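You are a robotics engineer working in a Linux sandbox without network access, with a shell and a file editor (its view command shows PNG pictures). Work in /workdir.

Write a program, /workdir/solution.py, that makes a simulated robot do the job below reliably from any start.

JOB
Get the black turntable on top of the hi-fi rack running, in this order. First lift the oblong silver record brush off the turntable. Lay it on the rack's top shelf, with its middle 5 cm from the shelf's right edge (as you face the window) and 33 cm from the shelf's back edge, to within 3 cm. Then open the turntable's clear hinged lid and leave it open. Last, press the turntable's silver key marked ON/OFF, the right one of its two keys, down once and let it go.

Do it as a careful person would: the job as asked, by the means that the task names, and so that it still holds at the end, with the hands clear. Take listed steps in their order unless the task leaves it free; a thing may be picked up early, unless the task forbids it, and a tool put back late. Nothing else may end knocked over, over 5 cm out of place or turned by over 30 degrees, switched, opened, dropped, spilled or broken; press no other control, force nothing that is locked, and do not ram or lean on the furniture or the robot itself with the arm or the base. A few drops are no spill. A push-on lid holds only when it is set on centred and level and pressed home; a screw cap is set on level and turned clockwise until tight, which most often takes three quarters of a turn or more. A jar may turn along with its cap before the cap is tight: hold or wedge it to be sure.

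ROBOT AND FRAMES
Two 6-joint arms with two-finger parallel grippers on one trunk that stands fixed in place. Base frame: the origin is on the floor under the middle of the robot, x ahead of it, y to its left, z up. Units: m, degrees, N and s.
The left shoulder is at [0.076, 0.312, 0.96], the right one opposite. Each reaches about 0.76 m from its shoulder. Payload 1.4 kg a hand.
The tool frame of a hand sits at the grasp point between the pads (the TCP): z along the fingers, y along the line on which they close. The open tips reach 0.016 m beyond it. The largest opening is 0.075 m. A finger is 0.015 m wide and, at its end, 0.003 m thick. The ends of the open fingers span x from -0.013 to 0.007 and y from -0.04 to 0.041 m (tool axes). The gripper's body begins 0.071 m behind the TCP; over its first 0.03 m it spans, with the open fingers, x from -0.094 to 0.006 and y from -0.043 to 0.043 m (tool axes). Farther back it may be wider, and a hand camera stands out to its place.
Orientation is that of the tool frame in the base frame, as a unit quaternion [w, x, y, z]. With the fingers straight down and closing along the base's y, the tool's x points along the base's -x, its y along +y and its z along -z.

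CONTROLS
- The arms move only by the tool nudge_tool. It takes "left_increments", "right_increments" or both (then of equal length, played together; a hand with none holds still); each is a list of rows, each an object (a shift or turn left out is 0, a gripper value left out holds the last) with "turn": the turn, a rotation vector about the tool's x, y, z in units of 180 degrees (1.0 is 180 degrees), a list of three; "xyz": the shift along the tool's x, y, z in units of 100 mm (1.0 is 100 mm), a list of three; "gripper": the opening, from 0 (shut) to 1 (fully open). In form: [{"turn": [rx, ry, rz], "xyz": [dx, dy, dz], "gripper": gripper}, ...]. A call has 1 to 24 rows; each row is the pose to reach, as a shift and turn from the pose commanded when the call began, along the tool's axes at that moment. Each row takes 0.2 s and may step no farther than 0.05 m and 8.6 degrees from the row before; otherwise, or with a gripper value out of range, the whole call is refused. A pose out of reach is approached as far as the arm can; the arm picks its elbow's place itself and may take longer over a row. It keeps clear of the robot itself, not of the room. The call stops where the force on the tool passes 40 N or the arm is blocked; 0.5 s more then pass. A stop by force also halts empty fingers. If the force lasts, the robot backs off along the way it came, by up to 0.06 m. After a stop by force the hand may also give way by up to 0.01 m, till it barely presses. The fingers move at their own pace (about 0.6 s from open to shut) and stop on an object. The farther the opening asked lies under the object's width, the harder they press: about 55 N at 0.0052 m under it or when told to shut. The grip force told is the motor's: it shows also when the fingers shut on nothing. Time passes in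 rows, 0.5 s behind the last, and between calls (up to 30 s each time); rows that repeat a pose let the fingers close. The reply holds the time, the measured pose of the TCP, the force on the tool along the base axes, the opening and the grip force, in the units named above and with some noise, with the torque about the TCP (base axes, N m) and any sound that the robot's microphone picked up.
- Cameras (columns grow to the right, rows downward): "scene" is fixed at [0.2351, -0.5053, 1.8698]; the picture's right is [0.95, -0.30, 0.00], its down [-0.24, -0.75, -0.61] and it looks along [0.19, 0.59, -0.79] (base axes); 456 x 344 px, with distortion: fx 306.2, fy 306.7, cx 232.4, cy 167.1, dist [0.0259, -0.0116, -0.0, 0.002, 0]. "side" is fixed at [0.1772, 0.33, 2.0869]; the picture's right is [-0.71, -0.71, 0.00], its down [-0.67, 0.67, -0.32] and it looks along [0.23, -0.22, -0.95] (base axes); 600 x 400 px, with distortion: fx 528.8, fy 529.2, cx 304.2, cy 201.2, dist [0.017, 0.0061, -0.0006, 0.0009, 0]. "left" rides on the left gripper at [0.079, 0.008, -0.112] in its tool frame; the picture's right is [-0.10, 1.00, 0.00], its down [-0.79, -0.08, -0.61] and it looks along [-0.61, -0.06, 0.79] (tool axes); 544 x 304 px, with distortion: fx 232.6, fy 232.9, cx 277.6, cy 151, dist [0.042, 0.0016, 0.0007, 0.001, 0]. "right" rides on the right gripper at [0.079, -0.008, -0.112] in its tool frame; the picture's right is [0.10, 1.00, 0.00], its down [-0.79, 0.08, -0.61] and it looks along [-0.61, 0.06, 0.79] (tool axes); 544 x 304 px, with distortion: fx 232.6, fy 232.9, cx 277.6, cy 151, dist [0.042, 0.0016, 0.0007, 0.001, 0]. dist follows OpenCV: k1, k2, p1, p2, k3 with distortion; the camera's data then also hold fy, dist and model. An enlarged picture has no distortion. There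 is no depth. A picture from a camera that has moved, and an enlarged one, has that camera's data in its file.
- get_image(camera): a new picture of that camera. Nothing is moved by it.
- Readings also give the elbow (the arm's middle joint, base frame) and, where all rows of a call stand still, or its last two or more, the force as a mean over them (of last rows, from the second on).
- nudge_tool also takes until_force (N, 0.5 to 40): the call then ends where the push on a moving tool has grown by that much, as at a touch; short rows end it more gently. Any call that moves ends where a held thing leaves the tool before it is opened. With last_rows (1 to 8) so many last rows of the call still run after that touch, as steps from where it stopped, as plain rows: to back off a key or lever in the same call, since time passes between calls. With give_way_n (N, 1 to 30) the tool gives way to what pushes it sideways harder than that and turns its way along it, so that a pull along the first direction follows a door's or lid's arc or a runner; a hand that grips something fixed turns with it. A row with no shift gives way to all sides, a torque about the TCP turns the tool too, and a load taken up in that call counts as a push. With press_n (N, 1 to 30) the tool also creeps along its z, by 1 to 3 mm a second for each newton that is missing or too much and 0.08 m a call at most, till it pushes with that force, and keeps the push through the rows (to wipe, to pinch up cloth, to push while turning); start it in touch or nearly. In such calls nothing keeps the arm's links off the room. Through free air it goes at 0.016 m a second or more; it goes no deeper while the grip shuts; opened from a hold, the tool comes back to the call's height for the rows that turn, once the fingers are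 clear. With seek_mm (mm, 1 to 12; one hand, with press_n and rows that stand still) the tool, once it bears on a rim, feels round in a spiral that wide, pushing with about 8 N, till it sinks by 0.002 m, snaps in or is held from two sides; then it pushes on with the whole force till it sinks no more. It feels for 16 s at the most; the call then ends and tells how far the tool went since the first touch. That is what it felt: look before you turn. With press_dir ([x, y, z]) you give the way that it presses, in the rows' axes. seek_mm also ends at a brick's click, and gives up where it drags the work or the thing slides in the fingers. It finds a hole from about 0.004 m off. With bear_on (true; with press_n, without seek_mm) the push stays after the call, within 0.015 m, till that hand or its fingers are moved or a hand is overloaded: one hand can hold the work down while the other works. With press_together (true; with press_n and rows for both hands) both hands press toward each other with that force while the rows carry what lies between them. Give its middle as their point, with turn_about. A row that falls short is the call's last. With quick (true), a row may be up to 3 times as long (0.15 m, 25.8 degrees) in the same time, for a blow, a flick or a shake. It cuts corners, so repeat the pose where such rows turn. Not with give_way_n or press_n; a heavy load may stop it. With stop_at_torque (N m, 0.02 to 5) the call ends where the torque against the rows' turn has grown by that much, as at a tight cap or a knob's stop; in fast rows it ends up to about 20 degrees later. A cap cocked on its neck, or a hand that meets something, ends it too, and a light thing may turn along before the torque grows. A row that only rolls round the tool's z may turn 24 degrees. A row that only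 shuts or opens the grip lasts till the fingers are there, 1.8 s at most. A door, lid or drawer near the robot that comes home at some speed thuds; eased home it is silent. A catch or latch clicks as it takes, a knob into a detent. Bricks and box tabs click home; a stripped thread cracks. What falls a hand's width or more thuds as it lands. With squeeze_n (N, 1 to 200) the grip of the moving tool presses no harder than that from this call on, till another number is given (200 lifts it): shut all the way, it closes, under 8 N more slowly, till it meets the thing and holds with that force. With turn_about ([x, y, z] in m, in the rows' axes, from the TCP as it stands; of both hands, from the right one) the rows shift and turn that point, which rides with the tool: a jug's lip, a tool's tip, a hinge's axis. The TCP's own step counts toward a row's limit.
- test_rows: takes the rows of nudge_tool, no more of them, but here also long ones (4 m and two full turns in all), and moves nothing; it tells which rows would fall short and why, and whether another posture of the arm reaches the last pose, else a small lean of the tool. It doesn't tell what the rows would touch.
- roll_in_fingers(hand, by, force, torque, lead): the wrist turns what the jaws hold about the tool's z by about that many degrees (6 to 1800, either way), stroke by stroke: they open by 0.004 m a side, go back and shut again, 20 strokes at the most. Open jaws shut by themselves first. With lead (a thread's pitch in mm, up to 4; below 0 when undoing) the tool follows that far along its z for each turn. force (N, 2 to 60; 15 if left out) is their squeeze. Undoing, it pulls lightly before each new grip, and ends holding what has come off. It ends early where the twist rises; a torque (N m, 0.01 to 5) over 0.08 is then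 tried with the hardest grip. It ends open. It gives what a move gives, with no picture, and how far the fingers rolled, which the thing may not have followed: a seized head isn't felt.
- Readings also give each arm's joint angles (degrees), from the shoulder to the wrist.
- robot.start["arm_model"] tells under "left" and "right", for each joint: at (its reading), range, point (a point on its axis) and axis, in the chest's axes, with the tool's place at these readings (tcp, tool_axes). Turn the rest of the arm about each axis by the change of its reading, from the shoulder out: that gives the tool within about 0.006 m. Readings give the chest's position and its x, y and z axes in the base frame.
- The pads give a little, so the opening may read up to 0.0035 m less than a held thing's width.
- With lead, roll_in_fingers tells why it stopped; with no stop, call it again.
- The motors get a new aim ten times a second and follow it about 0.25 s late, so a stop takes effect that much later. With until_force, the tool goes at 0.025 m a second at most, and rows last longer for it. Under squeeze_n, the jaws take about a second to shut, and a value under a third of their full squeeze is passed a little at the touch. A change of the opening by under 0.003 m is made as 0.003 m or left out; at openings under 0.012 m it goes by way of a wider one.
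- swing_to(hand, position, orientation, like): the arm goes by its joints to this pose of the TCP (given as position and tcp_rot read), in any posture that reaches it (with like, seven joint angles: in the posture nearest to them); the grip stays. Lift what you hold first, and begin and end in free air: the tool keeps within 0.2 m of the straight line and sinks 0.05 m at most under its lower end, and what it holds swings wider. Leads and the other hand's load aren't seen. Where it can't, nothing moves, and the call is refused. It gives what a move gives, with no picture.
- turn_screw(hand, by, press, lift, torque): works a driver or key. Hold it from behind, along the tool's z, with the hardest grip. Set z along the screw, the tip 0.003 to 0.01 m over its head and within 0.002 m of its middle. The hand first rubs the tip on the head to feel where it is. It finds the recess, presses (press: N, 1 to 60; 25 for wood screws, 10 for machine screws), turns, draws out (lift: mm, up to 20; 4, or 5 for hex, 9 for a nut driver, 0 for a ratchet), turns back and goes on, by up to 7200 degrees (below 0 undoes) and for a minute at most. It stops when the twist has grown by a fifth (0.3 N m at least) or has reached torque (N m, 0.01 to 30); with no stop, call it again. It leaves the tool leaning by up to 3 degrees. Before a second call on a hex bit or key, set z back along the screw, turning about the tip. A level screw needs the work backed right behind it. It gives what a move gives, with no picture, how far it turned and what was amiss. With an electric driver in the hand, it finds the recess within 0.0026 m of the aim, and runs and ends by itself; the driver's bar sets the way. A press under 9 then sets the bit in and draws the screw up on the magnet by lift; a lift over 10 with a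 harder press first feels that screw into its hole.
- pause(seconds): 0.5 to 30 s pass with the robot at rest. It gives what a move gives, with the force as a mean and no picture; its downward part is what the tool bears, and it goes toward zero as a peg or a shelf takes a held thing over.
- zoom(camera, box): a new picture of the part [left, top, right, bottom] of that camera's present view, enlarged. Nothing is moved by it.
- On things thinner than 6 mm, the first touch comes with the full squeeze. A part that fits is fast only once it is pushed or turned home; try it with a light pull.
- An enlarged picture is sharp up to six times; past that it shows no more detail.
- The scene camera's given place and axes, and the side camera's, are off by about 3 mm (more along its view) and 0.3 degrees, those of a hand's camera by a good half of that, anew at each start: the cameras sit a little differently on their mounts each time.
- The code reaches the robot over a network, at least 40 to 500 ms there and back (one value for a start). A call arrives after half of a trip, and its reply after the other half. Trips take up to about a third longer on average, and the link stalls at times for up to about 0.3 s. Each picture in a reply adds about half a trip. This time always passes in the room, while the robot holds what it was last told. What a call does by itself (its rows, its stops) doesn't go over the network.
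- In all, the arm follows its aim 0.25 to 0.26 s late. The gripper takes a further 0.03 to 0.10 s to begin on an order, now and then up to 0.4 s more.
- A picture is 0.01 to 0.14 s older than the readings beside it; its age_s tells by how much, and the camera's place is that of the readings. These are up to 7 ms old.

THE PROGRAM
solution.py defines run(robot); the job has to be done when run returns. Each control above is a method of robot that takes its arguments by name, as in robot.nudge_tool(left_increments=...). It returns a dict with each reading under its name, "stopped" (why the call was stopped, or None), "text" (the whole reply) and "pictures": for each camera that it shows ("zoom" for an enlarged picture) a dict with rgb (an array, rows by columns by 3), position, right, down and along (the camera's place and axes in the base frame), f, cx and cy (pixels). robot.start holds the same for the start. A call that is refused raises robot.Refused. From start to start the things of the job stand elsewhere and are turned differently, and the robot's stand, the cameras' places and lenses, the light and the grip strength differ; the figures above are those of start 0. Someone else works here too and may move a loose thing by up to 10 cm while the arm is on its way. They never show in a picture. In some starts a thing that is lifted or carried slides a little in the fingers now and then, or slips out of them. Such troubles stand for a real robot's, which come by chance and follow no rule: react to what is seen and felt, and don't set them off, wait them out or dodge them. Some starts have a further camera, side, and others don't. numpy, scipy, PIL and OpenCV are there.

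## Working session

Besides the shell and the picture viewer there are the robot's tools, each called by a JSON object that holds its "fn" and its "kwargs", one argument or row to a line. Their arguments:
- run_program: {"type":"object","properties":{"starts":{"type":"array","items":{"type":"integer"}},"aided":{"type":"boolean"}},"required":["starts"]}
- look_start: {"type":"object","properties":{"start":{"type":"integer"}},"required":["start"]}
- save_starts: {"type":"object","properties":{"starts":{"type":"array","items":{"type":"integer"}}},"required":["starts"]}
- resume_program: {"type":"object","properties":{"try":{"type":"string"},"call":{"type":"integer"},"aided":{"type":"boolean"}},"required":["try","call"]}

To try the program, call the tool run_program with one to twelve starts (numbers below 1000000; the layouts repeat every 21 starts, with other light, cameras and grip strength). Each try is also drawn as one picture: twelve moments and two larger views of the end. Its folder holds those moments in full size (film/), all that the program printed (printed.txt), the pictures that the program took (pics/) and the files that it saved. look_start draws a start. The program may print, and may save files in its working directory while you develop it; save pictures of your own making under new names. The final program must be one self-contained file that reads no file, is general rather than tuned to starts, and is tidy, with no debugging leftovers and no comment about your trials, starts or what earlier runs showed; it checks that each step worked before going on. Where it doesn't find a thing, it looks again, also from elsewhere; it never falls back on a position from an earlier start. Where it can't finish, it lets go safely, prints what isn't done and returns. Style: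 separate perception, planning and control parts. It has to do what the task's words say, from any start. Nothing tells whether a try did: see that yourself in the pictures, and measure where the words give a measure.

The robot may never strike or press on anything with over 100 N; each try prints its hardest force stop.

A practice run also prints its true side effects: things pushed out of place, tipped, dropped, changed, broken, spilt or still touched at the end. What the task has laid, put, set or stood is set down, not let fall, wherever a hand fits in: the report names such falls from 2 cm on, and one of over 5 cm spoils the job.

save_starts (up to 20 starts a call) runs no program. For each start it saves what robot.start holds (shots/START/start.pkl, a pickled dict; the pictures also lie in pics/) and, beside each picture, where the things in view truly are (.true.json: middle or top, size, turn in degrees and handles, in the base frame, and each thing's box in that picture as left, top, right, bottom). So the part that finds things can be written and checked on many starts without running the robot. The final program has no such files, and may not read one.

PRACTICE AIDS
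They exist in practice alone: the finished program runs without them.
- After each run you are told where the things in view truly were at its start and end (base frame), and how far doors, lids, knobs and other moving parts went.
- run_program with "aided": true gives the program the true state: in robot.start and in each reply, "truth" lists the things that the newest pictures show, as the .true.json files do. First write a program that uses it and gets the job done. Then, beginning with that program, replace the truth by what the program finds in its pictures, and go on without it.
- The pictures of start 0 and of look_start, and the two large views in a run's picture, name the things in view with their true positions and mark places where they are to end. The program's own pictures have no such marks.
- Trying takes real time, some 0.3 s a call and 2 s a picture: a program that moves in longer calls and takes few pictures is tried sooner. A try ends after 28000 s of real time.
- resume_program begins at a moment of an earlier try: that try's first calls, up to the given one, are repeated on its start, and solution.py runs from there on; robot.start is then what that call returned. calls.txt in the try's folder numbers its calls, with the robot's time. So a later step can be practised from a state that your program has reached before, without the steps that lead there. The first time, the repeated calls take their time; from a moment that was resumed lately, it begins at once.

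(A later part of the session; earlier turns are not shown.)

View /workdir/runs/055_start2103/film.png

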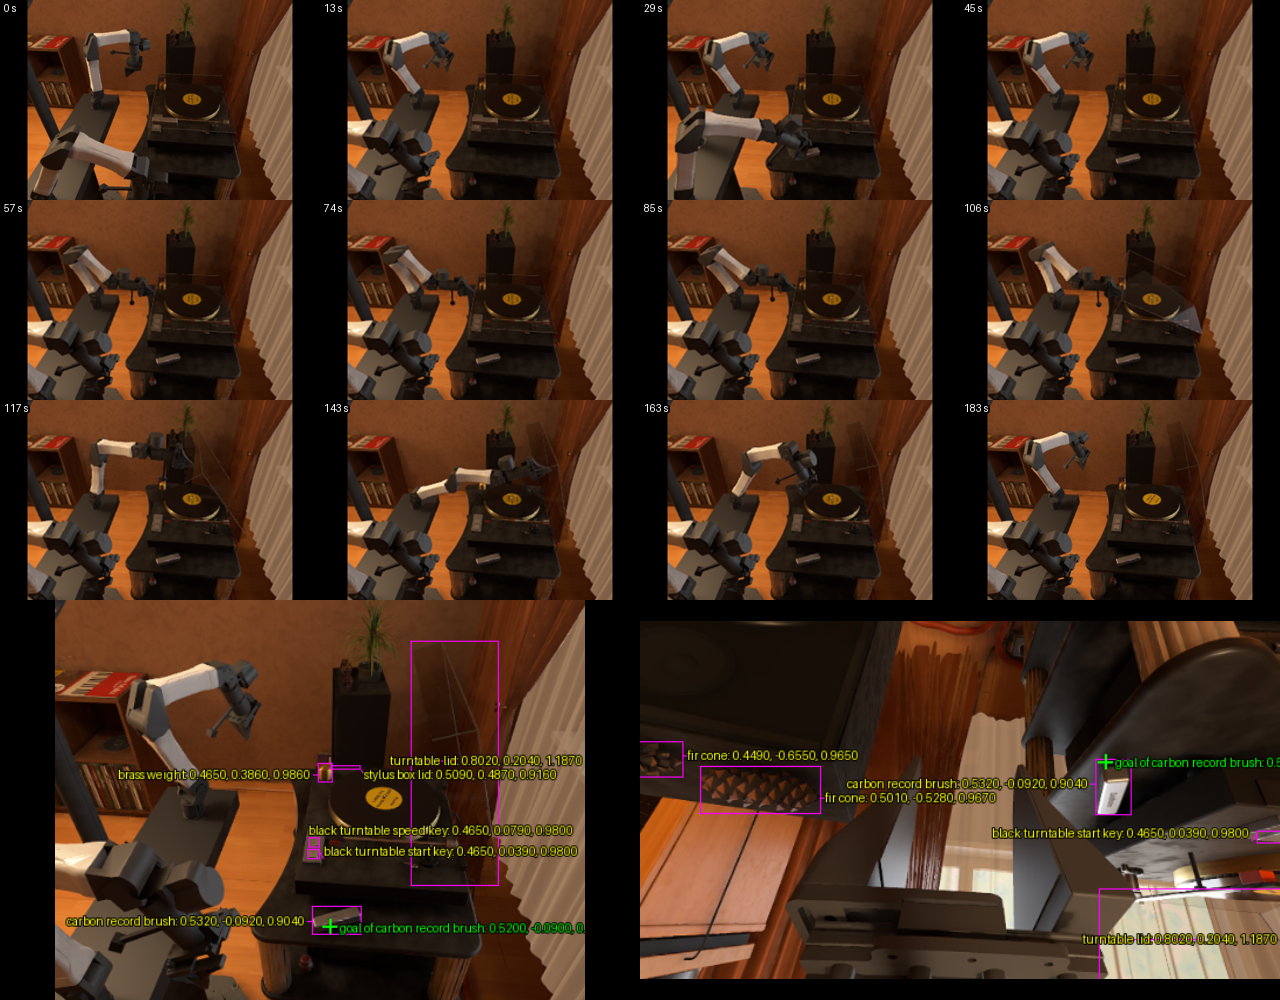

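View /workdir/runs/055_start2102/film.png

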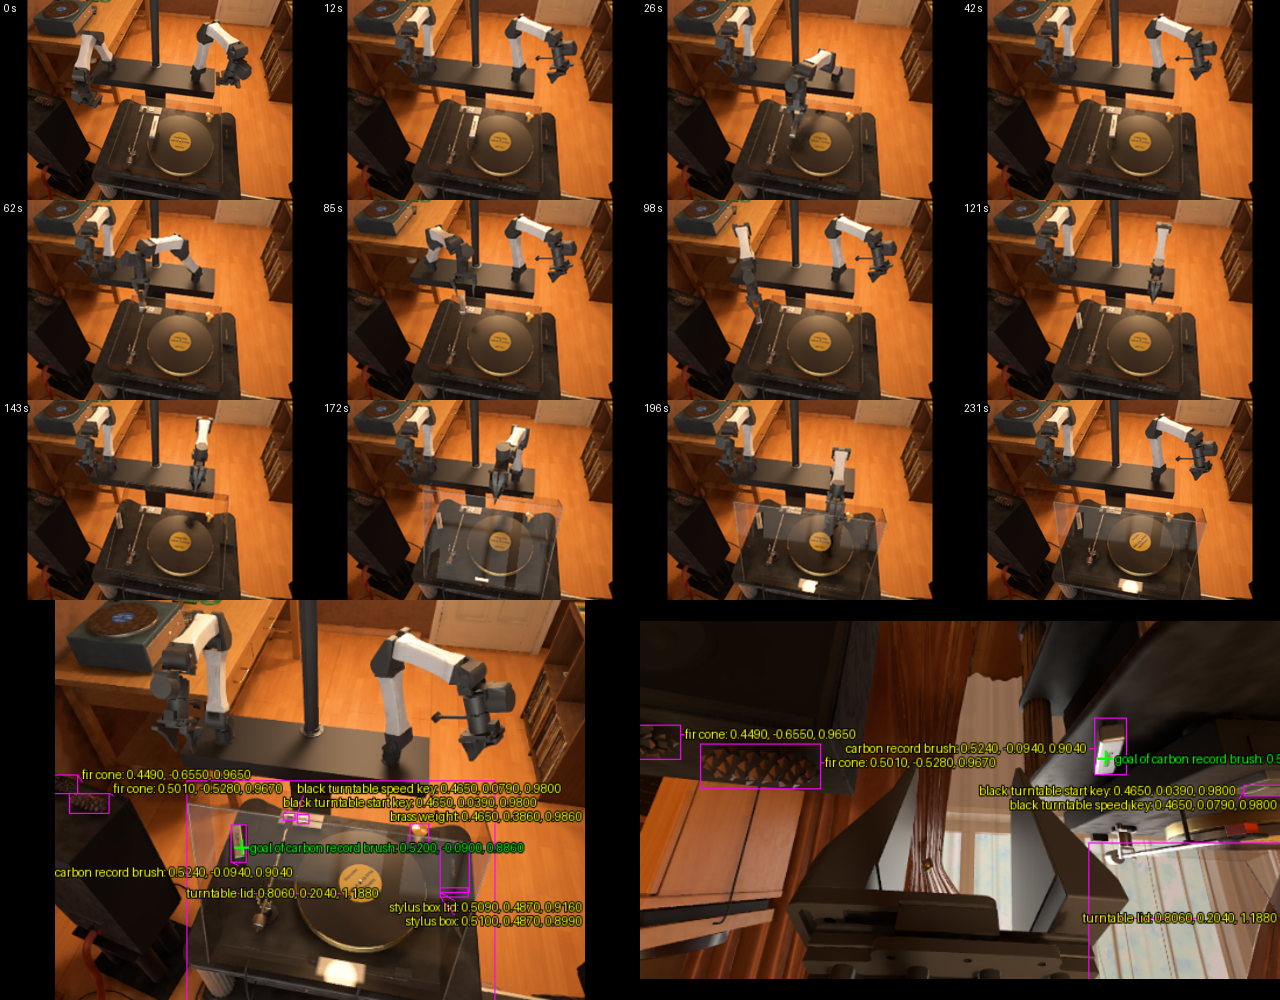

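```bash
cd /workdir && cmp solution.py dev/final_v5.py && cmp solution.py runs/055_start2111/solution.py && echo "solution.py is the tested build"
```

```text
solution.py is the tested build
```

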